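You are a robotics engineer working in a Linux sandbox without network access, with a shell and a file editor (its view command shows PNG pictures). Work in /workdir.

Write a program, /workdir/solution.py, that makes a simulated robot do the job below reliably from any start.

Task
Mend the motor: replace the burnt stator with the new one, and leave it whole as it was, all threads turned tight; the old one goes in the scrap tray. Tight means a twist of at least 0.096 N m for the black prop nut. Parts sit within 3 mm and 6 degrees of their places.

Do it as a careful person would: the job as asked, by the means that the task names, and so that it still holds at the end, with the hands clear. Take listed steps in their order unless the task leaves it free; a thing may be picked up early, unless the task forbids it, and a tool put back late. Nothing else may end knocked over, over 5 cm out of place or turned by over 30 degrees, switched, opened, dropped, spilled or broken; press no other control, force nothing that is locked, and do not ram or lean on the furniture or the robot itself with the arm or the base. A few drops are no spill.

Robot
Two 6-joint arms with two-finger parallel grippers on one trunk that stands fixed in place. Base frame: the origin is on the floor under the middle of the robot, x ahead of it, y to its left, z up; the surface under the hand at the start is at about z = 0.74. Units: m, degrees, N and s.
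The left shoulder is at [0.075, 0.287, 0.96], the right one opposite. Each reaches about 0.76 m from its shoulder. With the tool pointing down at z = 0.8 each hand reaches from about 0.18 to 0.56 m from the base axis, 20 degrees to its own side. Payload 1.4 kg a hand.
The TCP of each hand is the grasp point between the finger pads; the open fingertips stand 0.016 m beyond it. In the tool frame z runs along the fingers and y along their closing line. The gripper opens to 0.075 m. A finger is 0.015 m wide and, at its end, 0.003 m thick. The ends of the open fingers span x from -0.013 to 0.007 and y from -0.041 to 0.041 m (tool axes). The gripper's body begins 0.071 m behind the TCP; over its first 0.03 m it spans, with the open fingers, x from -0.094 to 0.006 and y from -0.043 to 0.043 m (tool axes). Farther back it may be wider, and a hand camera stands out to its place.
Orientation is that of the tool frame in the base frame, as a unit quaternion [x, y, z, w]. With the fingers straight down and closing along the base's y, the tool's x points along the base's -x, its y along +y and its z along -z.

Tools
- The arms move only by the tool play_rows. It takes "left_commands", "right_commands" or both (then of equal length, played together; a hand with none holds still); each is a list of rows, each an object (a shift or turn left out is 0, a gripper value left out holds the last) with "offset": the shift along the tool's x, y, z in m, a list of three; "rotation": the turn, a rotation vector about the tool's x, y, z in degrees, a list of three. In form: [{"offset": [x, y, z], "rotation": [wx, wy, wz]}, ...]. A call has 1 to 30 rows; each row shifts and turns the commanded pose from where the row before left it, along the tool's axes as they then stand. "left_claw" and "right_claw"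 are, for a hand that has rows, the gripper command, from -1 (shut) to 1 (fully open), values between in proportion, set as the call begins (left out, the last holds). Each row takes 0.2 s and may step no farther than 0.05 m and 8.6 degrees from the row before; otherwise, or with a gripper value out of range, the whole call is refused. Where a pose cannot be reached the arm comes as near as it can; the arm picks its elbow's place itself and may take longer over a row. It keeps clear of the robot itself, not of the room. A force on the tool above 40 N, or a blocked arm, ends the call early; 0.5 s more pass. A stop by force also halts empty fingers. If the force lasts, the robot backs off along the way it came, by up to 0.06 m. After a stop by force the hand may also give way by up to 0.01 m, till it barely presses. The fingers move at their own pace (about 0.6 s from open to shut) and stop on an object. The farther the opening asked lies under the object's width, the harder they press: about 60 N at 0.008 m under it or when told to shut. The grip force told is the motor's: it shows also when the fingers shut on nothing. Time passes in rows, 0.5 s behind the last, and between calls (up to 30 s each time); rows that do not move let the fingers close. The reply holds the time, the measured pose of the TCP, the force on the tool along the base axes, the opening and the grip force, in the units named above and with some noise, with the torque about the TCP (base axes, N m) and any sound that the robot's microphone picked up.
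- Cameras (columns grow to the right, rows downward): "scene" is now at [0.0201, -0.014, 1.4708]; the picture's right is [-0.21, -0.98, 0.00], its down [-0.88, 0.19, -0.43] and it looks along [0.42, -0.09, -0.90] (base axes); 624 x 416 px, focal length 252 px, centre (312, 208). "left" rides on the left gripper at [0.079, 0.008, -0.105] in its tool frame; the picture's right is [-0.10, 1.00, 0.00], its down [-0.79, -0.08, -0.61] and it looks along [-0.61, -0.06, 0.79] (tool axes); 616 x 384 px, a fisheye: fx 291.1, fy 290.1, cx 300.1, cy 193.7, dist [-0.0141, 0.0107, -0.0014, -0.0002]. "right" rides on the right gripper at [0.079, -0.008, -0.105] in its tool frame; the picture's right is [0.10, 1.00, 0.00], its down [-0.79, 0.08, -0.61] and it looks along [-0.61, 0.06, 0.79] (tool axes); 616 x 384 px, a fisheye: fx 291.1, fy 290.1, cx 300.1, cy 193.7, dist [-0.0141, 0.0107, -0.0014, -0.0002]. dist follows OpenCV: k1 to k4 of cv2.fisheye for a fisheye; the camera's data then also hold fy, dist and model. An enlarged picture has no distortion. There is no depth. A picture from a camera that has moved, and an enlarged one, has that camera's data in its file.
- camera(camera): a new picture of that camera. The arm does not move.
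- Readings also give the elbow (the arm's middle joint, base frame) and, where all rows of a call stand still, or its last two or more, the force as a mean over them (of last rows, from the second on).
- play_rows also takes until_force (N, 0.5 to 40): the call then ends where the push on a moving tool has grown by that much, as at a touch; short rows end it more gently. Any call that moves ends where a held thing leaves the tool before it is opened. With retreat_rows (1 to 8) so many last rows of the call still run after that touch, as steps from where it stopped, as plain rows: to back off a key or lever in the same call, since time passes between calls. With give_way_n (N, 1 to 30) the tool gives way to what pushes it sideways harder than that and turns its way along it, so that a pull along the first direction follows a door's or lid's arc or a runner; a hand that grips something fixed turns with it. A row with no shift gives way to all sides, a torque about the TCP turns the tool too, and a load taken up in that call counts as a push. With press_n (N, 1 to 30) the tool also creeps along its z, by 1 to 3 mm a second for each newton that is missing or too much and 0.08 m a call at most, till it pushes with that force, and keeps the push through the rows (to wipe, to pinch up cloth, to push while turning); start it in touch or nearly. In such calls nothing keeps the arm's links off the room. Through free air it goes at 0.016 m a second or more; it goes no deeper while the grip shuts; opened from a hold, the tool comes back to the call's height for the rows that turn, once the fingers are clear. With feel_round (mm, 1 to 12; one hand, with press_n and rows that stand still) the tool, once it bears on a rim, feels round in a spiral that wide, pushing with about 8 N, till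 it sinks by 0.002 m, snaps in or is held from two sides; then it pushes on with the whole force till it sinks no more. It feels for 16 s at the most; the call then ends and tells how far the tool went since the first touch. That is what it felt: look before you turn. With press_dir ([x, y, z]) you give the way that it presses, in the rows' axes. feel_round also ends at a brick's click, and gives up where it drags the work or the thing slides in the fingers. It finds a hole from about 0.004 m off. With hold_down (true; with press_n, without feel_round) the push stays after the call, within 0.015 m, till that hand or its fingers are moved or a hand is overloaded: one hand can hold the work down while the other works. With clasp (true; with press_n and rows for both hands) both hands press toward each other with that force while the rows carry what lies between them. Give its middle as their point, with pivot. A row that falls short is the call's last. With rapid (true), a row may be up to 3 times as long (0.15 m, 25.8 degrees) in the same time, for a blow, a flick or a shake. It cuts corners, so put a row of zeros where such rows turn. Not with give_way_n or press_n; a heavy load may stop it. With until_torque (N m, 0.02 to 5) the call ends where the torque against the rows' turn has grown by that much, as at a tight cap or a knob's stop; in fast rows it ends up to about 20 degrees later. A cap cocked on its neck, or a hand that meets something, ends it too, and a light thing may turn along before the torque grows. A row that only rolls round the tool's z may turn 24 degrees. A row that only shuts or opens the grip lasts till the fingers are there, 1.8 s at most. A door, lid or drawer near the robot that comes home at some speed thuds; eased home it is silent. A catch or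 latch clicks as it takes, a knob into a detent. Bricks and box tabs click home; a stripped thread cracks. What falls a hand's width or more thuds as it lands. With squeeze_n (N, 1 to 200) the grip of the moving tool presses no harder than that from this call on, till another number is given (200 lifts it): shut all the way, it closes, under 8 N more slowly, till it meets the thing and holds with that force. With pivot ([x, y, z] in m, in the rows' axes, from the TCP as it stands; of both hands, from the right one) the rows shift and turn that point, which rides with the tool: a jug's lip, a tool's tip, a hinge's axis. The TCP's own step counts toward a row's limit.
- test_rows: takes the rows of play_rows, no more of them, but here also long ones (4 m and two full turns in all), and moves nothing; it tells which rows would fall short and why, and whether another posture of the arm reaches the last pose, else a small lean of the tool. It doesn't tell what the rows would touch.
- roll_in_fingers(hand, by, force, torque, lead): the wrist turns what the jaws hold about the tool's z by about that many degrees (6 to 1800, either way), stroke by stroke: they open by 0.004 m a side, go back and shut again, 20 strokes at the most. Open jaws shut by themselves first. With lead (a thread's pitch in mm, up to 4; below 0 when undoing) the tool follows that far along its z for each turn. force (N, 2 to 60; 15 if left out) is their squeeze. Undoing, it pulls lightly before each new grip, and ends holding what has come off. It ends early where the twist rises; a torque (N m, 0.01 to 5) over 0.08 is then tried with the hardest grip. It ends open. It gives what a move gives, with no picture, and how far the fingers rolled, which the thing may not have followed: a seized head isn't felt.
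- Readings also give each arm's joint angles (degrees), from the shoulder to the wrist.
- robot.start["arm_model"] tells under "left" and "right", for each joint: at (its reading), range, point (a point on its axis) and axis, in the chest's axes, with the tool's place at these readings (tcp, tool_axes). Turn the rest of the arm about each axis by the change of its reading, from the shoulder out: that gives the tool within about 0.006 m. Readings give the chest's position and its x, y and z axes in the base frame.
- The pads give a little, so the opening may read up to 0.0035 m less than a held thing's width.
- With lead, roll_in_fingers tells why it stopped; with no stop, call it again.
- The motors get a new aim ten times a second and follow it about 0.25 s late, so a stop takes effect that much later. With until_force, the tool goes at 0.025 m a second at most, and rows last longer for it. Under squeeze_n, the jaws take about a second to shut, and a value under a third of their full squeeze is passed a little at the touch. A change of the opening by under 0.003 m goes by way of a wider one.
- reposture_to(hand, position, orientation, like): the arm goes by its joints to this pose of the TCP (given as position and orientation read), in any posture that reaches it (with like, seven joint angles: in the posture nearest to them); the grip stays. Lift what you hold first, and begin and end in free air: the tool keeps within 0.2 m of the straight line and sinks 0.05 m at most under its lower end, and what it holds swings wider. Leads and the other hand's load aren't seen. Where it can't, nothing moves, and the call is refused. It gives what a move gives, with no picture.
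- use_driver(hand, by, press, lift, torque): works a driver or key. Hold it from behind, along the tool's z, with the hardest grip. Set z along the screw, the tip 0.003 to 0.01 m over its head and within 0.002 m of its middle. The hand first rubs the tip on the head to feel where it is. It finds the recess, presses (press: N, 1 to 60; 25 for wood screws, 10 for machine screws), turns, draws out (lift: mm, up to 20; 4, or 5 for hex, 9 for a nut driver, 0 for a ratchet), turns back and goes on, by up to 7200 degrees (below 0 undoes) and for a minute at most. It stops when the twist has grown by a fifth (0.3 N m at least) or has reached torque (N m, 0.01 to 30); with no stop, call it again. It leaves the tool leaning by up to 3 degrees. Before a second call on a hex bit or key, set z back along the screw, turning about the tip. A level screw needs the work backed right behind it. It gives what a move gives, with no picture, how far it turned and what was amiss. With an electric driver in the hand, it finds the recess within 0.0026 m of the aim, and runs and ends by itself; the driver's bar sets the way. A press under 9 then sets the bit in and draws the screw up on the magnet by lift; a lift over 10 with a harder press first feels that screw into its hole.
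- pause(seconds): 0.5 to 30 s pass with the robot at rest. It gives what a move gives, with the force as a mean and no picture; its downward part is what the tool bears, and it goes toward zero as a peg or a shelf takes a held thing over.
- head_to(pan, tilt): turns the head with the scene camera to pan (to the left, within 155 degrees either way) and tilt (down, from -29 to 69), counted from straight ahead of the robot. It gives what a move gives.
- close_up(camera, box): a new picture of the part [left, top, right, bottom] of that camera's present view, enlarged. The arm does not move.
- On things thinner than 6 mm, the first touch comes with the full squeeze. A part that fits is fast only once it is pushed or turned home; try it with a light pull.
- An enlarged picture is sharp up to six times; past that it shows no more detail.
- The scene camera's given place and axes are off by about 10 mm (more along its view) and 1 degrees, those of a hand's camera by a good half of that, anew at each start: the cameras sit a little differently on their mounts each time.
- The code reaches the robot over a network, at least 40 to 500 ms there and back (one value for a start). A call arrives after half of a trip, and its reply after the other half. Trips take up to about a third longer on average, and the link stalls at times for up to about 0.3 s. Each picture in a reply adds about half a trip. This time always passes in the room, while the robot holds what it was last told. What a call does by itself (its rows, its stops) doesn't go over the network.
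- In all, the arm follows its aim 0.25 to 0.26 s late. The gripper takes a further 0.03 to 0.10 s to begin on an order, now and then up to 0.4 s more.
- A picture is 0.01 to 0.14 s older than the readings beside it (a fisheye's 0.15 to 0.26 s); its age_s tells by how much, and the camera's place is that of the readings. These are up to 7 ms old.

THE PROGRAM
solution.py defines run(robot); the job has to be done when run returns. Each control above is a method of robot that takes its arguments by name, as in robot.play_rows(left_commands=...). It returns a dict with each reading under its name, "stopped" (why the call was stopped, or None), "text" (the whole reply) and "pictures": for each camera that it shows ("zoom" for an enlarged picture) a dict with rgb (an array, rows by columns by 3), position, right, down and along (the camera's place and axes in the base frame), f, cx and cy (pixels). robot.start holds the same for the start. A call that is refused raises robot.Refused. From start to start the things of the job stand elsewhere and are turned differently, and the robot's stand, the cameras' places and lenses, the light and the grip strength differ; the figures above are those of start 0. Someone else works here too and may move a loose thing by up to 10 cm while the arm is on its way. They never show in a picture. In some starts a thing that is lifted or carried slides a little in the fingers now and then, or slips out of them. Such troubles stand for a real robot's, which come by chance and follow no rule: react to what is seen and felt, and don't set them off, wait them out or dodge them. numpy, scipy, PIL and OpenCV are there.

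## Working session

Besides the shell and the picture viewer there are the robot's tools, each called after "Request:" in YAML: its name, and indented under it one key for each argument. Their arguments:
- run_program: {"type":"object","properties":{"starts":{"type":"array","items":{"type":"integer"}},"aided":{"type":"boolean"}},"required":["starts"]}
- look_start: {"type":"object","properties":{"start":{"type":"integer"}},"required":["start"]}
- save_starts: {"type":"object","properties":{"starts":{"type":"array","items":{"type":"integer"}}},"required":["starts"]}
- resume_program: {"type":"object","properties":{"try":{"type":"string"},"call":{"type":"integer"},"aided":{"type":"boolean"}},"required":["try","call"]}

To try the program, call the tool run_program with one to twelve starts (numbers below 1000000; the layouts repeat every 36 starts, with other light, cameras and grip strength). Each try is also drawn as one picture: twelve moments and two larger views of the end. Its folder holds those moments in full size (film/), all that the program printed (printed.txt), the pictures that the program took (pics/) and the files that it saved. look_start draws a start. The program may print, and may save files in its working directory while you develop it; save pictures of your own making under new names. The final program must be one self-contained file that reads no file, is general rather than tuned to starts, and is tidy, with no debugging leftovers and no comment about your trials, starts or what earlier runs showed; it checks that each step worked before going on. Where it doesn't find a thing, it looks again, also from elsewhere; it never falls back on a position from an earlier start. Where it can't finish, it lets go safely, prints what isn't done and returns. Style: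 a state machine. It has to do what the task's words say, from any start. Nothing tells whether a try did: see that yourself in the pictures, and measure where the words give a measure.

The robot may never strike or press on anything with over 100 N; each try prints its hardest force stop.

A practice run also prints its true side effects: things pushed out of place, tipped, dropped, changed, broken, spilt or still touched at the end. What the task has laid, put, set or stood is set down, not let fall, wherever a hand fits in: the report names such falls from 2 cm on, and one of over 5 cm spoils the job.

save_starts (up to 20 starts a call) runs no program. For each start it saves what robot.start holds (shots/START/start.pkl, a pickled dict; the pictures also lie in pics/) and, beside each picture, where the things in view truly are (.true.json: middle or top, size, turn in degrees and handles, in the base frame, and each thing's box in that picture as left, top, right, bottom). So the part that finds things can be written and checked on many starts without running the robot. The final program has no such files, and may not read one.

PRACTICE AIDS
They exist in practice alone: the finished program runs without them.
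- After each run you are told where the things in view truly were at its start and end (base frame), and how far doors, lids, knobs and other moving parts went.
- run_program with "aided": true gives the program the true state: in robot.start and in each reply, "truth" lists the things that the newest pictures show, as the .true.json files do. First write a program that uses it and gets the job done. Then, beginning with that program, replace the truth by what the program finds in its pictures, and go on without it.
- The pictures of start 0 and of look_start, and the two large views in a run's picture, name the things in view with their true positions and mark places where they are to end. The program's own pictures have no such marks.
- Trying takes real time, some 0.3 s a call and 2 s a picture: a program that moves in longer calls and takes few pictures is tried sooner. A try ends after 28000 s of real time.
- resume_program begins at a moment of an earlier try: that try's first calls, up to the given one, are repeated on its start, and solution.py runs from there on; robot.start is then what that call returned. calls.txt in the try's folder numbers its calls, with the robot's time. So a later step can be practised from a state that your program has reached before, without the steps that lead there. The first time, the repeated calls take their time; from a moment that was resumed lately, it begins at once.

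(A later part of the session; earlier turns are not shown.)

Request:
run_program:
  starts: [224,225,226,227,228,229,230,231,232,233,234,235]

```text
start 224: the program ran to its end; ended at 1375 s after 754 calls; force stops 0; side effects: none; picture: runs/066_start224/film.png
truly, at the start (base frame, m): motor test stand middle [0.428, -0.083, 0.798], turned -136.0 degrees; stator middle [0.51, 0.033, 0.748], turned 61.0 degrees; motor bell middle [0.428, -0.083, 0.805], turned -136.0 degrees; long propeller middle [0.428, -0.083, 0.821], turned -46.0 degrees; orange collar middle [0.428, -0.083, 0.83], turned -136.0 degrees; black prop nut middle [0.428, -0.083, 0.841], turned -136.0 degrees; red spinner middle [0.428, -0.083, 0.858], turned -136.0 degrees; burnt stator middle [0.428, -0.083, 0.794], turned -136.0 degrees; scrap top [0.624, 0.09, 0.744], turned -135.0 degrees; red motor arm middle [0.41, -0.47, 0.76], turned -45.0 degrees; scrap tray middle [0.624, 0.09, 0.752], turned -135.0 degrees; silver motor arm middle [0.367, -0.514, 0.76], turned -45.0 degrees
truly, at the end (base frame, m): motor test stand middle [0.428, -0.083, 0.798], turned -136.0 degrees; stator middle [0.428, -0.084, 0.794], turned 44.0 degrees; motor bell middle [0.428, -0.083, 0.805], turned -135.0 degrees; long propeller middle [0.428, -0.084, 0.821], turned -46.0 degrees; orange collar middle [0.428, -0.083, 0.83], turned -134.0 degrees; black prop nut middle [0.428, -0.083, 0.841], turned -96.0 degrees; red spinner middle [0.428, -0.083, 0.858], turned -137.0 degrees; burnt stator middle [0.626, 0.088, 0.752], turned -105.0 degrees; scrap top [0.625, 0.09, 0.744], turned -135.0 degrees; silver motor arm middle [0.367, -0.514, 0.76], turned -45.0 degrees;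 silver motor arm middle [0.323, -0.557, 0.76], turned -45.0 degrees; red motor arm middle [0.41, -0.47, 0.76], turned -45.0 degrees; red motor arm middle [0.279, -0.601, 0.76], turned -45.0 degrees; green canopy middle [0.46, -0.641, 0.75], turned -135.0 degrees; blue flight controller middle [0.509, -0.577, 0.744], turned -135.0 degrees; green power board middle [0.4, -0.701, 0.748], turned -135.0 degrees
pick_up: the new stator doesn't show where it was
The motor is mended, and the burnt stator lies in the scrap tray.

start 225: the program ran to its end; ended at 1112 s after 665 calls; force stops 0; side effects: none; picture: runs/066_start225/film.png
truly, at the start (base frame, m): motor test stand middle [0.446, -0.219, 0.798], turned -139.0 degrees; stator middle [0.295, -0.185, 0.748], turned 155.0 degrees; motor bell middle [0.446, -0.219, 0.805], turned -139.0 degrees; long propeller middle [0.446, -0.219, 0.821], turned -49.0 degrees; orange collar middle [0.446, -0.219, 0.83], turned -139.0 degrees; black prop nut middle [0.446, -0.219, 0.841], turned -139.0 degrees; red spinner middle [0.446, -0.219, 0.858], turned -139.0 degrees; burnt stator middle [0.446, -0.219, 0.794], turned -139.0 degrees; scrap top [0.4, -0.064, 0.744], turned -172.0 degrees; red motor arm middle [0.304, -0.505, 0.76], turned -45.0 degrees; scrap tray middle [0.4, -0.064, 0.752], turned -172.0 degrees; silver motor arm middle [0.261, -0.549, 0.76], turned -45.0 degrees; silver motor arm middle [0.217, -0.593, 0.76], turned -45.0 degrees; motor leaflet middle [0.662, -0.272, 0.873], turned -136.0 degrees; blue flight controller middle [0.403, -0.612, 0.744], turned -135.0 degrees
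truly, at the end (base frame, m): motor test stand middle [0.446, -0.219, 0.798], turned -139.0 degrees; stator middle [0.446, -0.219, 0.794], turned 161.0 degrees; motor bell middle [0.447, -0.219, 0.805], turned -139.0 degrees; long propeller middle [0.446, -0.219, 0.821], turned -49.0 degrees; orange collar middle [0.446, -0.219, 0.83], turned -139.0 degrees; black prop nut middle [0.446, -0.219, 0.841], turned -46.0 degrees; red spinner middle [0.446, -0.219, 0.858], turned -138.0 degrees; burnt stator middle [0.4, -0.065, 0.752], turned -172.0 degrees; scrap top [0.4, -0.064, 0.744], turned -172.0 degrees; red motor arm middle [0.304, -0.505, 0.76], turned -45.0 degrees; silver motor arm middle [0.261, -0.549, 0.76], turned -45.0 degrees; silver motor arm middle [0.217, -0.593, 0.76], turned -45.0 degrees; red motor arm middle [0.173, -0.637, 0.76], turned -45.0 degrees; blue flight controller middle [0.403, -0.612, 0.744], turned -135.0 degrees; green canopy middle [0.354, -0.676, 0.75], turned -135.0 degrees; green power board middle [0.294, -0.736, 0.748], turned -135.0 degrees
The motor is mended, and the burnt stator lies in the scrap tray.

start 226: the program ran to its end; ended at 1195 s after 742 calls; force stops 0; side effects: none; picture: runs/066_start226/film.png
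truly, at the start (base frame, m): motor test stand middle [0.386, -0.17, 0.798], turned -177.0 degrees; stator middle [0.186, -0.264, 0.748], turned -74.0 degrees; motor bell middle [0.386, -0.17, 0.805], turned -177.0 degrees; long propeller middle [0.386, -0.17, 0.821], turned -87.0 degrees; orange collar middle [0.386, -0.17, 0.83], turned -177.0 degrees; black prop nut middle [0.386, -0.17, 0.841], turned -177.0 degrees; red spinner middle [0.386, -0.17, 0.858], turned -177.0 degrees; burnt stator middle [0.386, -0.17, 0.794], turned -177.0 degrees; scrap top [0.483, 0.019, 0.744], turned -135.0 degrees; motor leaflet middle [0.535, -0.345, 0.873], turned -134.0 degrees; scrap tray middle [0.483, 0.019, 0.752], turned -135.0 degrees; red motor arm middle [0.269, -0.54, 0.76], turned -45.0 degrees
truly, at the end (base frame, m): motor test stand middle [0.386, -0.17, 0.798], turned -177.0 degrees; stator middle [0.386, -0.17, 0.794], turned -147.0 degrees; motor bell middle [0.386, -0.17, 0.805], turned -176.0 degrees; long propeller middle [0.386, -0.17, 0.821], turned -86.0 degrees; orange collar middle [0.386, -0.17, 0.83], turned -176.0 degrees; black prop nut middle [0.386, -0.17, 0.841], turned -79.0 degrees; red spinner middle [0.386, -0.17, 0.858], turned -179.0 degrees; burnt stator middle [0.481, 0.018, 0.752], turned -165.0 degrees; scrap top [0.483, 0.019, 0.744], turned -135.0 degrees; red motor arm middle [0.269, -0.54, 0.76], turned -45.0 degrees; silver motor arm middle [0.225, -0.584, 0.76], turned -45.0 degrees; silver motor arm middle [0.181, -0.628, 0.76], turned -45.0 degrees; motor leaflet middle [0.535, -0.345, 0.873], turned -134.0 degrees; blue flight controller middle [0.368, -0.648, 0.744], turned -135.0 degrees; red motor arm middle [0.137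, -0.672, 0.76], turned -45.0 degrees; green canopy middle [0.318, -0.711, 0.75], turned -135.0 degrees
put_on: the new stator is no longer in the fingers
look_at_shaft: the new stator doesn't show where it was
The motor is mended, and the burnt stator lies in the scrap tray.

start 227: the program ran to its end; ended at 1121 s after 687 calls; force stops 0; side effects: none; picture: runs/066_start227/film.png
truly, at the start (base frame, m): motor test stand middle [0.473, -0.195, 0.798], turned -126.0 degrees; stator middle [0.304, -0.213, 0.748], turned 7.0 degrees; motor bell middle [0.473, -0.195, 0.805], turned -126.0 degrees; long propeller middle [0.473, -0.195, 0.821], turned -36.0 degrees; orange collar middle [0.473, -0.195, 0.83], turned -126.0 degrees; black prop nut middle [0.473, -0.195, 0.841], turned -126.0 degrees; red spinner middle [0.473, -0.195, 0.858], turned -126.0 degrees; burnt stator middle [0.473, -0.195, 0.794], turned -126.0 degrees; scrap top [0.406, -0.061, 0.744], turned -27.0 degrees; motor leaflet middle [0.573, -0.354, 0.873], turned -137.0 degrees; red motor arm middle [0.34, -0.54, 0.76], turned -45.0 degrees; silver motor arm middle [0.296, -0.584, 0.76], turned -45.0 degrees; scrap tray middle [0.406, -0.061, 0.752], turned -27.0 degrees; silver motor arm middle [0.252, -0.628, 0.76], turned -45.0 degrees; blue flight controller middle [0.438, -0.648, 0.744], turned -135.0 degrees
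truly, at the end (base frame, m): motor test stand middle [0.473, -0.195, 0.798], turned -126.0 degrees; stator middle [0.474, -0.195, 0.794], turned -6.0 degrees; motor bell middle [0.474, -0.195, 0.805], turned -126.0 degrees; long propeller middle [0.474, -0.195, 0.821], turned -36.0 degrees; orange collar middle [0.473, -0.195, 0.83], turned -126.0 degrees; black prop nut middle [0.473, -0.195, 0.841], turned -28.0 degrees; red spinner middle [0.473, -0.195, 0.858], turned -125.0 degrees; burnt stator middle [0.404, -0.064, 0.752], turned -87.0 degrees; scrap top [0.406, -0.061, 0.744], turned -27.0 degrees; red motor arm middle [0.34, -0.54, 0.76], turned -45.0 degrees; silver motor arm middle [0.296, -0.584, 0.76], turned -45.0 degrees; silver motor arm middle [0.252, -0.628, 0.76], turned -45.0 degrees; red motor arm middle [0.208, -0.672, 0.76], turned -45.0 degrees; motor leaflet middle [0.573, -0.354, 0.873], turned -137.0 degrees; blue flight controller middle [0.438, -0.648, 0.744], turned -135.0 degrees; green canopy middle [0.389, -0.711, 0.75], turned -135.0 degrees
The motor is mended, and the burnt stator lies in the scrap tray.

start 228: the program ran to its end; ended at 1384 s after 798 calls; force stops 0; side effects: none; picture: runs/066_start228/film.png
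truly, at the start (base frame, m): motor test stand middle [0.428, 0.034, 0.798], turned -137.0 degrees; stator middle [0.665, 0.037, 0.748], turned -81.0 degrees; motor bell middle [0.428, 0.034, 0.805], turned -137.0 degrees; long propeller middle [0.428, 0.034, 0.821], turned -47.0 degrees; orange collar middle [0.428, 0.034, 0.83], turned -137.0 degrees; black prop nut middle [0.428, 0.034, 0.841], turned -137.0 degrees; red spinner middle [0.428, 0.034, 0.858], turned -137.0 degrees; burnt stator middle [0.428, 0.034, 0.794], turned -137.0 degrees; scrap top [0.589, 0.196, 0.744], turned -135.0 degrees; scrap tray middle [0.589, 0.196, 0.752], turned -135.0 degrees; red motor arm middle [0.375, -0.364, 0.76], turned -45.0 degrees; silver motor arm middle [0.331, -0.408, 0.76], turned -45.0 degrees
truly, at the end (base frame, m): motor test stand middle [0.428, 0.034, 0.798], turned -137.0 degrees; stator middle [0.428, 0.034, 0.794], turned -107.0 degrees; motor bell middle [0.429, 0.034, 0.805], turned -137.0 degrees; long propeller middle [0.429, 0.034, 0.821], turned -47.0 degrees; orange collar middle [0.428, 0.034, 0.83], turned -137.0 degrees; black prop nut middle [0.428, 0.034, 0.841], turned -85.0 degrees; red spinner middle [0.428, 0.034, 0.858], turned -135.0 degrees; burnt stator middle [0.585, 0.194, 0.752], turned -90.0 degrees; scrap top [0.589, 0.196, 0.744], turned -135.0 degrees; silver motor arm middle [0.287, -0.451, 0.76], turned -45.0 degrees; red motor arm middle [0.243, -0.495, 0.76], turned -45.0 degrees; silver motor arm middle [0.331, -0.408, 0.76], turned -45.0 degrees; red motor arm middle [0.375, -0.364, 0.76], turned -45.0 degrees; green canopy middle [0.424, -0.535, 0.75], turned -135.0 degrees; green power board middle [0.364, -0.595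, 0.748], turned -135.0 degrees; blue flight controller middle [0.474, -0.471, 0.744], turned -135.0 degrees
pick_up: the prop nut doesn't show where it was
pick_up: the prop nut doesn't show where it was
The motor is mended, and the burnt stator lies in the scrap tray.

start 229: the program ran to its end; ended at 1094 s after 692 calls; force stops 0; side effects: none; picture: runs/066_start229/film.png
truly, at the start (base frame, m): motor test stand middle [0.399, -0.198, 0.798], turned -95.0 degrees; stator middle [0.345, 0.001, 0.748], turned -134.0 degrees; motor bell middle [0.399, -0.198, 0.805], turned -95.0 degrees; long propeller middle [0.399, -0.198, 0.821], turned -5.0 degrees; orange collar middle [0.399, -0.198, 0.83], turned -95.0 degrees; black prop nut middle [0.399, -0.198, 0.841], turned -95.0 degrees; red spinner middle [0.399, -0.198, 0.858], turned -95.0 degrees; burnt stator middle [0.399, -0.198, 0.794], turned -95.0 degrees; scrap top [0.479, -0.022, 0.744], turned 94.0 degrees; scrap tray middle [0.479, -0.022, 0.752], turned 94.0 degrees; red motor arm middle [0.34, -0.47, 0.76], turned -45.0 degrees; silver motor arm middle [0.296, -0.514, 0.76], turned -45.0 degrees; silver motor arm middle [0.252, -0.557, 0.76], turned -45.0 degrees; red motor arm middle [0.208, -0.601, 0.76], turned -45.0 degrees; blue flight controller middle [0.438, -0.577, 0.744], turned -135.0 degrees
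truly, at the end (base frame, m): motor test stand middle [0.399, -0.198, 0.798], turned -95.0 degrees; stator middle [0.398, -0.198, 0.794], turned 175.0 degrees; motor bell middle [0.399, -0.198, 0.805], turned -95.0 degrees; long propeller middle [0.399, -0.198, 0.821], turned -5.0 degrees; orange collar middle [0.399, -0.198, 0.83], turned -95.0 degrees; black prop nut middle [0.399, -0.198, 0.841], turned 2.0 degrees; red spinner middle [0.399, -0.198, 0.858], turned -97.0 degrees; burnt stator middle [0.475, -0.02, 0.752], turned -116.0 degrees; scrap top [0.479, -0.022, 0.744], turned 94.0 degrees; silver motor arm middle [0.296, -0.514, 0.76], turned -45.0 degrees; red motor arm middle [0.34, -0.47, 0.76], turned -45.0 degrees; silver motor arm middle [0.252, -0.557, 0.76], turned -45.0 degrees; red motor arm middle [0.208, -0.601, 0.76], turned -45.0 degrees; blue flight controller middle [0.438, -0.577, 0.744], turned -135.0 degrees; green canopy middle [0.389, -0.641, 0.75], turned -135.0 degrees; green power board middle [0.329, -0.701, 0.748], turned -135.0 degrees
The motor is mended, and the burnt stator lies in the scrap tray.

start 230: the program ran to its end; ended at 1116 s after 669 calls; force stops 0; side effects: none; picture: runs/066_start230/film.png
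truly, at the start (base frame, m): motor test stand middle [0.381, -0.114, 0.798], turned -112.0 degrees; stator middle [0.535, -0.155, 0.748], turned -146.0 degrees; motor bell middle [0.381, -0.114, 0.805], turned -112.0 degrees; long propeller middle [0.381, -0.114, 0.821], turned -22.0 degrees; orange collar middle [0.381, -0.114, 0.83], turned -112.0 degrees; black prop nut middle [0.381, -0.114, 0.841], turned -112.0 degrees; red spinner middle [0.381, -0.114, 0.858], turned -112.0 degrees; burnt stator middle [0.381, -0.114, 0.794], turned -112.0 degrees; scrap top [0.518, 0.054, 0.744], turned -135.0 degrees; motor leaflet middle [0.567, -0.366, 0.873], turned -147.0 degrees; scrap tray middle [0.518, 0.054, 0.752], turned -135.0 degrees; red motor arm middle [0.304, -0.505, 0.76], turned -45.0 degrees; silver motor arm middle [0.26, -0.549, 0.76], turned -45.0 degrees
truly, at the end (base frame, m): motor test stand middle [0.381, -0.114, 0.798], turned -112.0 degrees; stator middle [0.381, -0.114, 0.794], turned 157.0 degrees; motor bell middle [0.381, -0.114, 0.805], turned -112.0 degrees; long propeller middle [0.381, -0.114, 0.821], turned -22.0 degrees; orange collar middle [0.381, -0.114, 0.83], turned -110.0 degrees; black prop nut middle [0.381, -0.114, 0.841], turned -97.0 degrees; red spinner middle [0.381, -0.114, 0.858], turned -111.0 degrees; burnt stator middle [0.516, 0.053, 0.752], turned -105.0 degrees; scrap top [0.518, 0.055, 0.744], turned -135.0 degrees; red motor arm middle [0.304, -0.505, 0.76], turned -45.0 degrees; silver motor arm middle [0.26, -0.549, 0.76], turned -45.0 degrees; silver motor arm middle [0.217, -0.593, 0.76], turned -45.0 degrees; red motor arm middle [0.173, -0.637, 0.76], turned -45.0 degrees; blue flight controller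 middle [0.403, -0.612, 0.744], turned -135.0 degrees; motor leaflet middle [0.567, -0.366, 0.873], turned -147.0 degrees; green canopy middle [0.354, -0.676, 0.75], turned -135.0 degrees
pick_up: the new stator doesn't show where it was
The motor is mended, and the burnt stator lies in the scrap tray.

start 231: the program ran to its end; ended at 1214 s after 681 calls; force stops 0; side effects: none; picture: runs/066_start231/film.png
truly, at the start (base frame, m): motor test stand middle [0.399, -0.233, 0.798], turned -107.0 degrees; stator middle [0.445, -0.023, 0.748], turned 81.0 degrees; motor bell middle [0.399, -0.233, 0.805], turned -107.0 degrees; long propeller middle [0.399, -0.233, 0.821], turned -17.0 degrees; orange collar middle [0.399, -0.233, 0.83], turned -107.0 degrees; black prop nut middle [0.399, -0.233, 0.841], turned -107.0 degrees; red spinner middle [0.399, -0.233, 0.858], turned -107.0 degrees; burnt stator middle [0.399, -0.233, 0.794], turned -107.0 degrees; scrap top [0.589, 0.055, 0.744], turned -135.0 degrees; red motor arm middle [0.375, -0.505, 0.76], turned -45.0 degrees; silver motor arm middle [0.331, -0.549, 0.76], turned -45.0 degrees; motor leaflet middle [0.609, -0.378, 0.873], turned -138.0 degrees; silver motor arm middle [0.287, -0.593, 0.76], turned -45.0 degrees; red motor arm middle [0.244, -0.637, 0.76], turned -45.0 degrees
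truly, at the end (base frame, m): motor test stand middle [0.399, -0.233, 0.798], turned -107.0 degrees; stator middle [0.398, -0.233, 0.794], turned 43.0 degrees; motor bell middle [0.399, -0.233, 0.805], turned -108.0 degrees; long propeller middle [0.399, -0.233, 0.821], turned -18.0 degrees; orange collar middle [0.399, -0.233, 0.83], turned -108.0 degrees; black prop nut middle [0.399, -0.233, 0.841], turned -11.0 degrees; red spinner middle [0.399, -0.233, 0.858], turned -107.0 degrees; burnt stator middle [0.589, 0.052, 0.752], turned 44.0 degrees; scrap top [0.589, 0.055, 0.744], turned -135.0 degrees; silver motor arm middle [0.331, -0.549, 0.76], turned -45.0 degrees; red motor arm middle [0.375, -0.505, 0.76], turned -45.0 degrees; silver motor arm middle [0.287, -0.593, 0.76], turned -45.0 degrees; red motor arm middle [0.244, -0.637, 0.76], turned -45.0 degrees; blue flight controller middle [0.474, -0.612, 0.744], turned -135.0 degrees; motor leaflet middle [0.609, -0.378, 0.873], turned -138.0 degrees; green canopy middle [0.424, -0.676, 0.75], turned -135.0 degrees
The motor is mended, and the burnt stator lies in the scrap tray.

start 232: the program ran to its end; ended at 1186 s after 726 calls; force stops 0; side effects: none; picture: runs/066_start232/film.png
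truly, at the start (base frame, m): motor test stand middle [0.41, -0.144, 0.798], turned -151.0 degrees; stator middle [0.282, -0.113, 0.748], turned 45.0 degrees; motor bell middle [0.41, -0.144, 0.805], turned -151.0 degrees; long propeller middle [0.41, -0.144, 0.821], turned -61.0 degrees; orange collar middle [0.41, -0.144, 0.83], turned -151.0 degrees; black prop nut middle [0.41, -0.144, 0.841], turned -151.0 degrees; red spinner middle [0.41, -0.144, 0.858], turned -151.0 degrees; burnt stator middle [0.41, -0.144, 0.794], turned -151.0 degrees; scrap top [0.483, 0.019, 0.744], turned -135.0 degrees; scrap tray middle [0.483, 0.019, 0.752], turned -135.0 degrees; motor leaflet middle [0.603, -0.366, 0.873], turned -129.0 degrees; red motor arm middle [0.269, -0.54, 0.76], turned -45.0 degrees
truly, at the end (base frame, m): motor test stand middle [0.41, -0.144, 0.798], turned -151.0 degrees; stator middle [0.41, -0.144, 0.794], turned -31.0 degrees; motor bell middle [0.41, -0.144, 0.805], turned -151.0 degrees; long propeller middle [0.41, -0.145, 0.821], turned -62.0 degrees; orange collar middle [0.41, -0.144, 0.83], turned -151.0 degrees; black prop nut middle [0.41, -0.144, 0.841], turned -69.0 degrees; red spinner middle [0.41, -0.144, 0.858], turned -150.0 degrees; burnt stator middle [0.482, 0.017, 0.752], turned -136.0 degrees; scrap top [0.483, 0.019, 0.744], turned -135.0 degrees; red motor arm middle [0.269, -0.54, 0.76], turned -45.0 degrees; silver motor arm middle [0.225, -0.584, 0.76], turned -45.0 degrees; silver motor arm middle [0.181, -0.628, 0.76], turned -45.0 degrees; blue flight controller middle [0.368, -0.648, 0.744], turned -135.0 degrees; red motor arm middle [0.138, -0.672, 0.76], turned -45.0 degrees; motor leaflet middle [0.603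, -0.366, 0.873], turned -129.0 degrees; green canopy middle [0.318, -0.711, 0.75], turned -135.0 degrees
pick_up: the bell doesn't show where it was
tighten: the right arm stopped: the pose is out of reach
The motor is mended, and the burnt stator lies in the scrap tray.

start 233: the program ran to its end; ended at 1476 s after 780 calls; force stops 0; side effects: none; picture: runs/066_start233/film.png
truly, at the start (base frame, m): motor test stand middle [0.537, -0.213, 0.798], turned 174.0 degrees; stator middle [0.408, -0.154, 0.748], turned 39.0 degrees; motor bell middle [0.537, -0.213, 0.805], turned 174.0 degrees; long propeller middle [0.537, -0.213, 0.821], turned -96.0 degrees; orange collar middle [0.537, -0.213, 0.83], turned 174.0 degrees; black prop nut middle [0.537, -0.213, 0.841], turned 174.0 degrees; red spinner middle [0.537, -0.213, 0.858], turned 174.0 degrees; burnt stator middle [0.537, -0.213, 0.794], turned 174.0 degrees; scrap top [0.608, -0.055, 0.744], turned -54.0 degrees; red motor arm middle [0.446, -0.505, 0.76], turned -45.0 degrees; silver motor arm middle [0.402, -0.549, 0.76], turned -45.0 degrees; silver motor arm middle [0.358, -0.593, 0.76], turned -45.0 degrees
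truly, at the end (base frame, m): motor test stand middle [0.537, -0.212, 0.798], turned 174.0 degrees; stator middle [0.538, -0.212, 0.794], turned 24.0 degrees; motor bell middle [0.538, -0.212, 0.805], turned 174.0 degrees; long propeller middle [0.538, -0.213, 0.821], turned -96.0 degrees; orange collar middle [0.538, -0.213, 0.83], turned 174.0 degrees; black prop nut middle [0.537, -0.212, 0.841], turned -78.0 degrees; red spinner middle [0.537, -0.212, 0.858], turned 174.0 degrees; burnt stator middle [0.608, -0.053, 0.752], turned -174.0 degrees; scrap top [0.608, -0.055, 0.744], turned -55.0 degrees; silver motor arm middle [0.402, -0.549, 0.76], turned -45.0 degrees; silver motor arm middle [0.358, -0.593, 0.76], turned -45.0 degrees; red motor arm middle [0.446, -0.505, 0.76], turned -45.0 degrees; red motor arm middle [0.314, -0.637, 0.76], turned -45.0 degrees
The motor is mended, and the burnt stator lies in the scrap tray.

start 234: the program ran to its end; ended at 1360 s after 731 calls; force stops 0; side effects: none; picture: runs/066_start234/film.png
truly, at the start (base frame, m): motor test stand middle [0.411, -0.035, 0.798], turned 169.0 degrees; stator middle [0.246, -0.109, 0.748], turned 23.0 degrees; motor bell middle [0.411, -0.035, 0.805], turned 169.0 degrees; long propeller middle [0.411, -0.035, 0.821], turned -101.0 degrees; orange collar middle [0.411, -0.035, 0.83], turned 169.0 degrees; black prop nut middle [0.411, -0.035, 0.841], turned 169.0 degrees; red spinner middle [0.411, -0.035, 0.858], turned 169.0 degrees; burnt stator middle [0.411, -0.035, 0.794], turned 169.0 degrees; scrap top [0.518, 0.125, 0.744], turned -135.0 degrees; motor leaflet middle [0.559, -0.243, 0.873], turned -129.0 degrees; scrap tray middle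 [0.518, 0.125, 0.752], turned -135.0 degrees; red motor arm middle [0.304, -0.434, 0.76], turned -45.0 degrees; silver motor arm middle [0.261, -0.478, 0.76], turned -45.0 degrees
truly, at the end (base frame, m): motor test stand middle [0.411, -0.035, 0.798], turned 168.0 degrees; stator middle [0.411, -0.036, 0.794], turned 48.0 degrees; motor bell middle [0.411, -0.035, 0.805], turned 169.0 degrees; long propeller middle [0.411, -0.035, 0.821], turned -101.0 degrees; orange collar middle [0.411, -0.035, 0.83], turned 167.0 degrees; black prop nut middle [0.411, -0.035, 0.841], turned -124.0 degrees; red spinner middle [0.411, -0.035, 0.858], turned 168.0 degrees; burnt stator middle [0.517, 0.127, 0.752], turned -135.0 degrees; scrap top [0.518, 0.125, 0.744], turned -135.0 degrees; silver motor arm middle [0.261, -0.478, 0.76], turned -45.0 degrees; red motor arm middle [0.304, -0.434, 0.76], turned -45.0 degrees; silver motor arm middle [0.217, -0.522, 0.76], turned -45.0 degrees; red motor arm middle [0.173, -0.566, 0.76], turned -45.0 degrees; blue flight controller middle [0.403, -0.542, 0.744], turned -135.0 degrees; green canopy middle [0.354, -0.605, 0.75], turned -135.0 degrees; green power board middle [0.294, -0.665, 0.748], turned -135.0 degrees
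The motor is mended, and the burnt stator lies in the scrap tray.

start 235: the program ran to its end; ended at 1283 s after 724 calls; force stops 0; side effects: none; picture: runs/066_start235/film.png
truly, at the start (base frame, m): motor test stand middle [0.434, -0.021, 0.798], turned -179.0 degrees; stator middle [0.556, -0.07, 0.748], turned 98.0 degrees; motor bell middle [0.434, -0.021, 0.805], turned -179.0 degrees; long propeller middle [0.434, -0.021, 0.821], turned -89.0 degrees; orange collar middle [0.434, -0.021, 0.83], turned -179.0 degrees; black prop nut middle [0.434, -0.021, 0.841], turned -179.0 degrees; red spinner middle [0.434, -0.021, 0.858], turned -179.0 degrees; burnt stator middle [0.434, -0.021, 0.794], turned -179.0 degrees; scrap top [0.554, 0.09, 0.744], turned -135.0 degrees; scrap tray middle [0.554, 0.09, 0.752], turned -135.0 degrees
truly, at the end (base frame, m): motor test stand middle [0.434, -0.021, 0.798], turned -179.0 degrees; stator middle [0.434, -0.022, 0.794], turned 91.0 degrees; motor bell middle [0.434, -0.022, 0.805], turned -179.0 degrees; long propeller middle [0.434, -0.021, 0.821], turned -89.0 degrees; orange collar middle [0.434, -0.021, 0.83], turned -179.0 degrees; black prop nut middle [0.434, -0.021, 0.841], turned -90.0 degrees; red spinner middle [0.434, -0.021, 0.858], turned -179.0 degrees; burnt stator middle [0.549, 0.09, 0.752], turned 150.0 degrees; scrap top [0.554, 0.09, 0.744], turned -135.0 degrees; silver motor arm middle [0.296, -0.514, 0.76], turned -45.0 degrees; red motor arm middle [0.34, -0.47, 0.76], turned -45.0 degrees; silver motor arm middle [0.252, -0.557, 0.76], turned -45.0 degrees; red motor arm middle [0.208, -0.601, 0.76], turned -45.0 degrees; blue flight controller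 middle [0.438, -0.577, 0.744], turned -135.0 degrees; green canopy middle [0.389, -0.641, 0.75], turned -135.0 degrees; green power board middle [0.329, -0.701, 0.748], turned -135.0 degrees
pick_up: something is in the way of the left hand
The motor is mended, and the burnt stator lies in the scrap tray.
```

View /workdir/runs/066_start235/film.png

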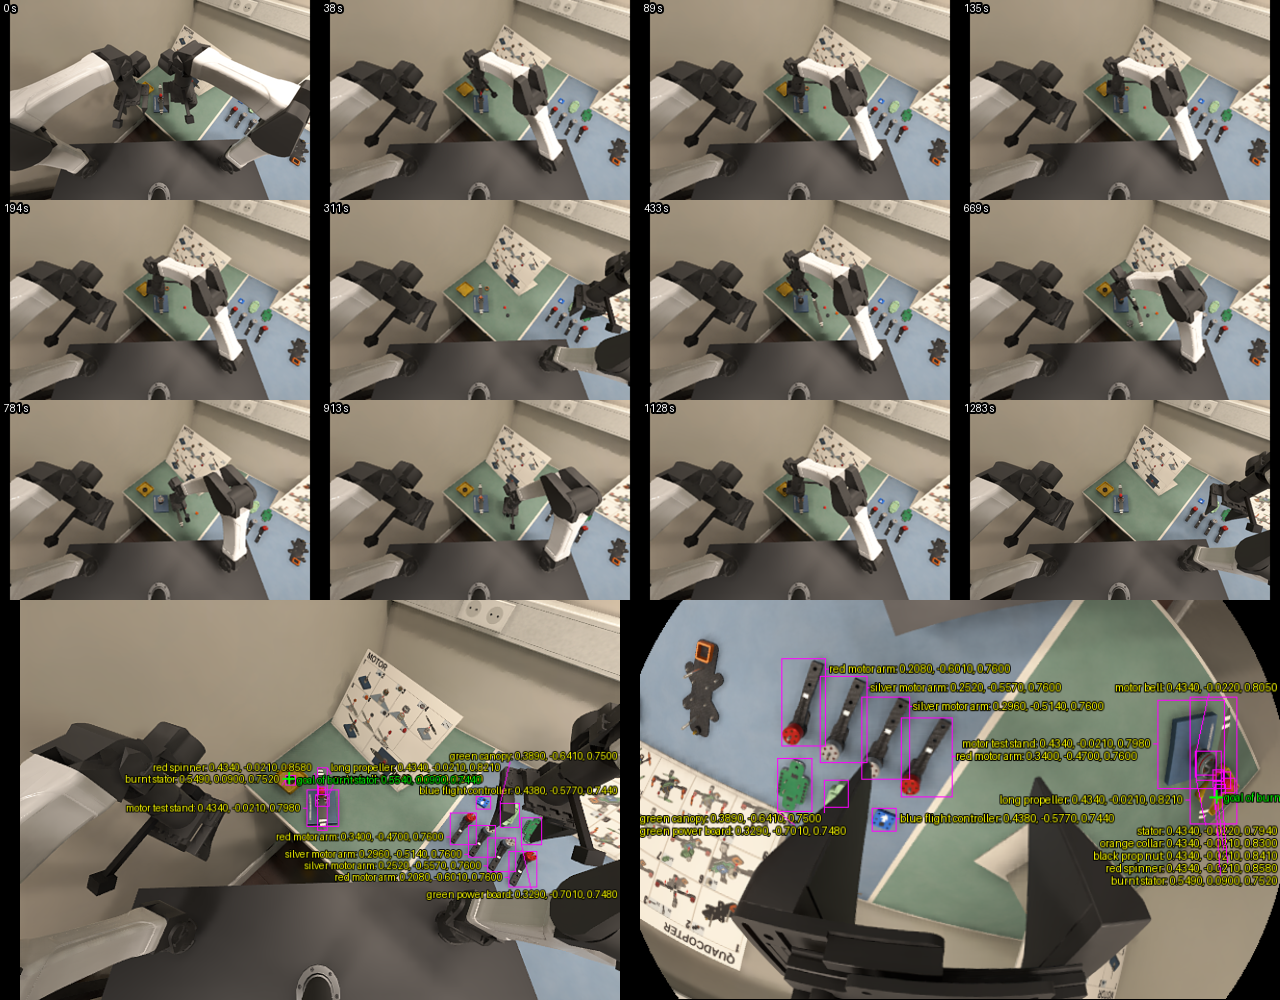

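View /workdir/runs/066_start226/film.png

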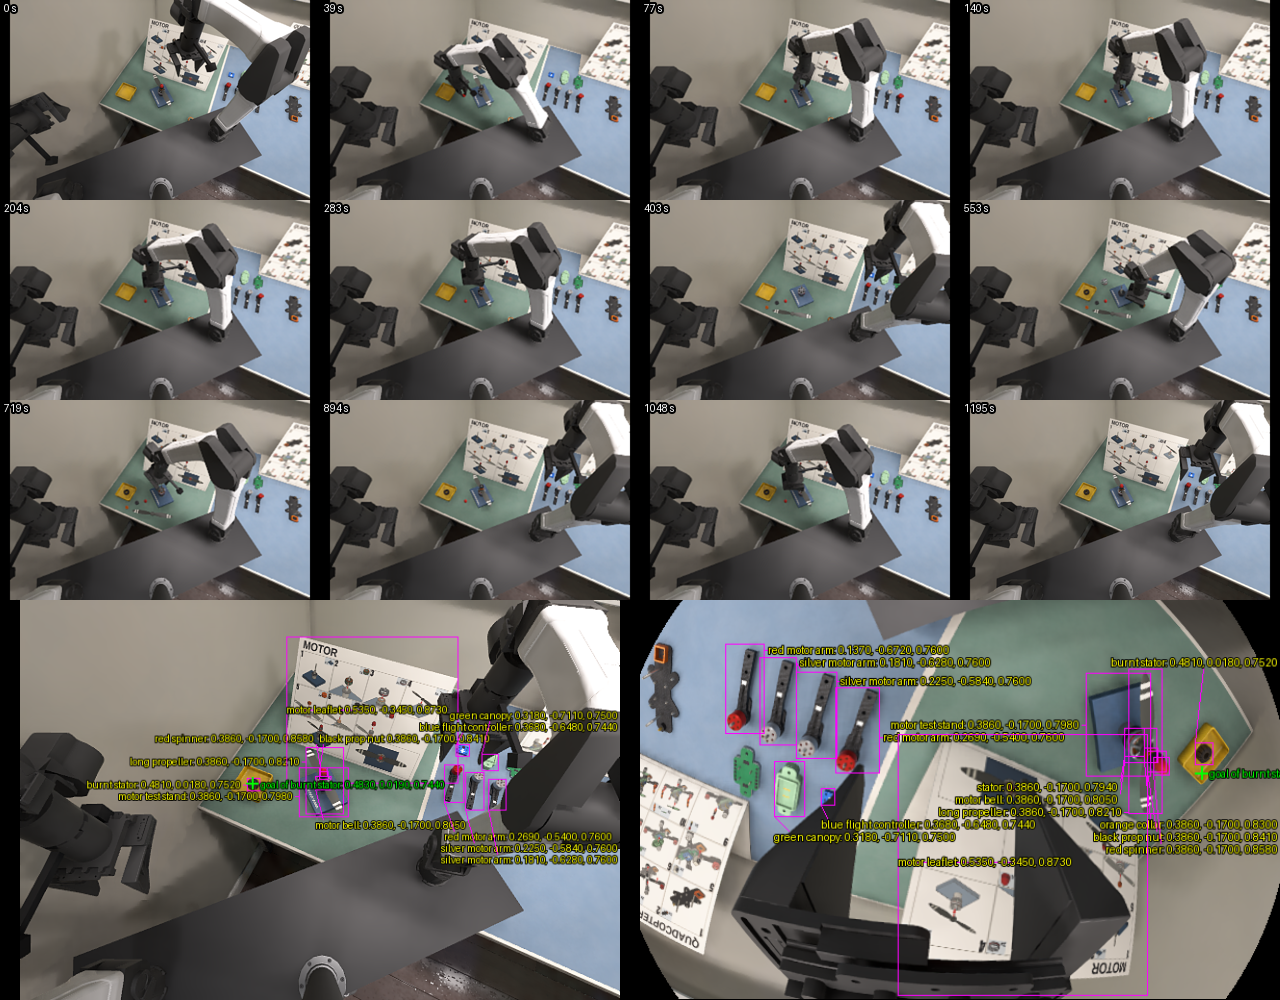

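```bash
cd /workdir; cmp solution.py runs/066_start235/solution.py && echo same; grep -n "is in the way of" -B16 solution.py; echo; grep -v "^The motor is mended" runs/06[346]_*/printed.txt | sed 's#runs/...._*start##; s#/printed.txt##'; grep -l "^The motor is mended" runs/06[346]_*/printed.txt | wc -l
```

```text
same
933-
934-    def settle(self, tool, aside=0.001, height=0.001):
935-        """Bring the tool to a pose near by, adding to the command what the joints' friction holds back."""
936-        aim = self.as_read(tool)
937-        if distance(aim, self.read) < 0.003 and abs((aim - self.read)[2, 3]) < 0.007:
938-            aim = pose((self.aim - self.read)[:3, 3]) @ aim
939-        for count in range(7):
940-            error = ((tool - self.tool) @ PAD)[:3, 3]
941-            level = abs(error[2]) < height
942-            if level and np.hypot(*error[:2]) < aside and (count or angle(tool, self.tool) < 1.5):
943-                return
944-            if count:
945-                aim = pose(error * (0.6, 0.6, 0 if level else 0.9)) @ aim
946-            self.drive([aim], step=0.008, rest=2)
947-            if np.linalg.norm((self.aim - self.read)[:3, 3]) > 0.01:
948-                self.drive([self.read])
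949:                raise Trouble(f"something is in the way of the {self.side} hand")

200:pick_up: the collar is no longer in the fingers
202:tighten: the right arm stopped: the pose is out of reach
203:lay_down: the spinner is no longer in the fingers
204:put_on: the new stator is no longer in the fingers
204:look_at_shaft: the new stator doesn't show where it was
204:put_on: the bell is no longer in the fingers
206:tighten: the right arm stopped: the pose is out of reach
209:pick_up: the spinner doesn't show where it was
211:lay_down: the spinner is no longer in the fingers
211:put_on: the new stator is no longer in the fingers
211:look_at_shaft: the new stator doesn't show where it was
211:pick_up: the new stator doesn't lie the way it seemed to
211:pick_up: the new stator is no longer in the fingers
212:pick_up: the table wasn't felt beside the burnt stator
213:pick_up: the bell doesn't show where it was
216:pick_up: the bell doesn't show where it was
221:pick_up: the new stator doesn't show where it was
224:pick_up: the new stator doesn't show where it was
226:put_on: the new stator is no longer in the fingers
226:look_at_shaft: the new stator doesn't show where it was
228:pick_up: the prop nut doesn't show where it was
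228:pick_up: the prop nut doesn't show where it was
230:pick_up: the new stator doesn't show where it was
232:pick_up: the bell doesn't show where it was
232:tighten: the right arm stopped: the pose is out of reach
235:pick_up: something is in the way of the left hand
36
```

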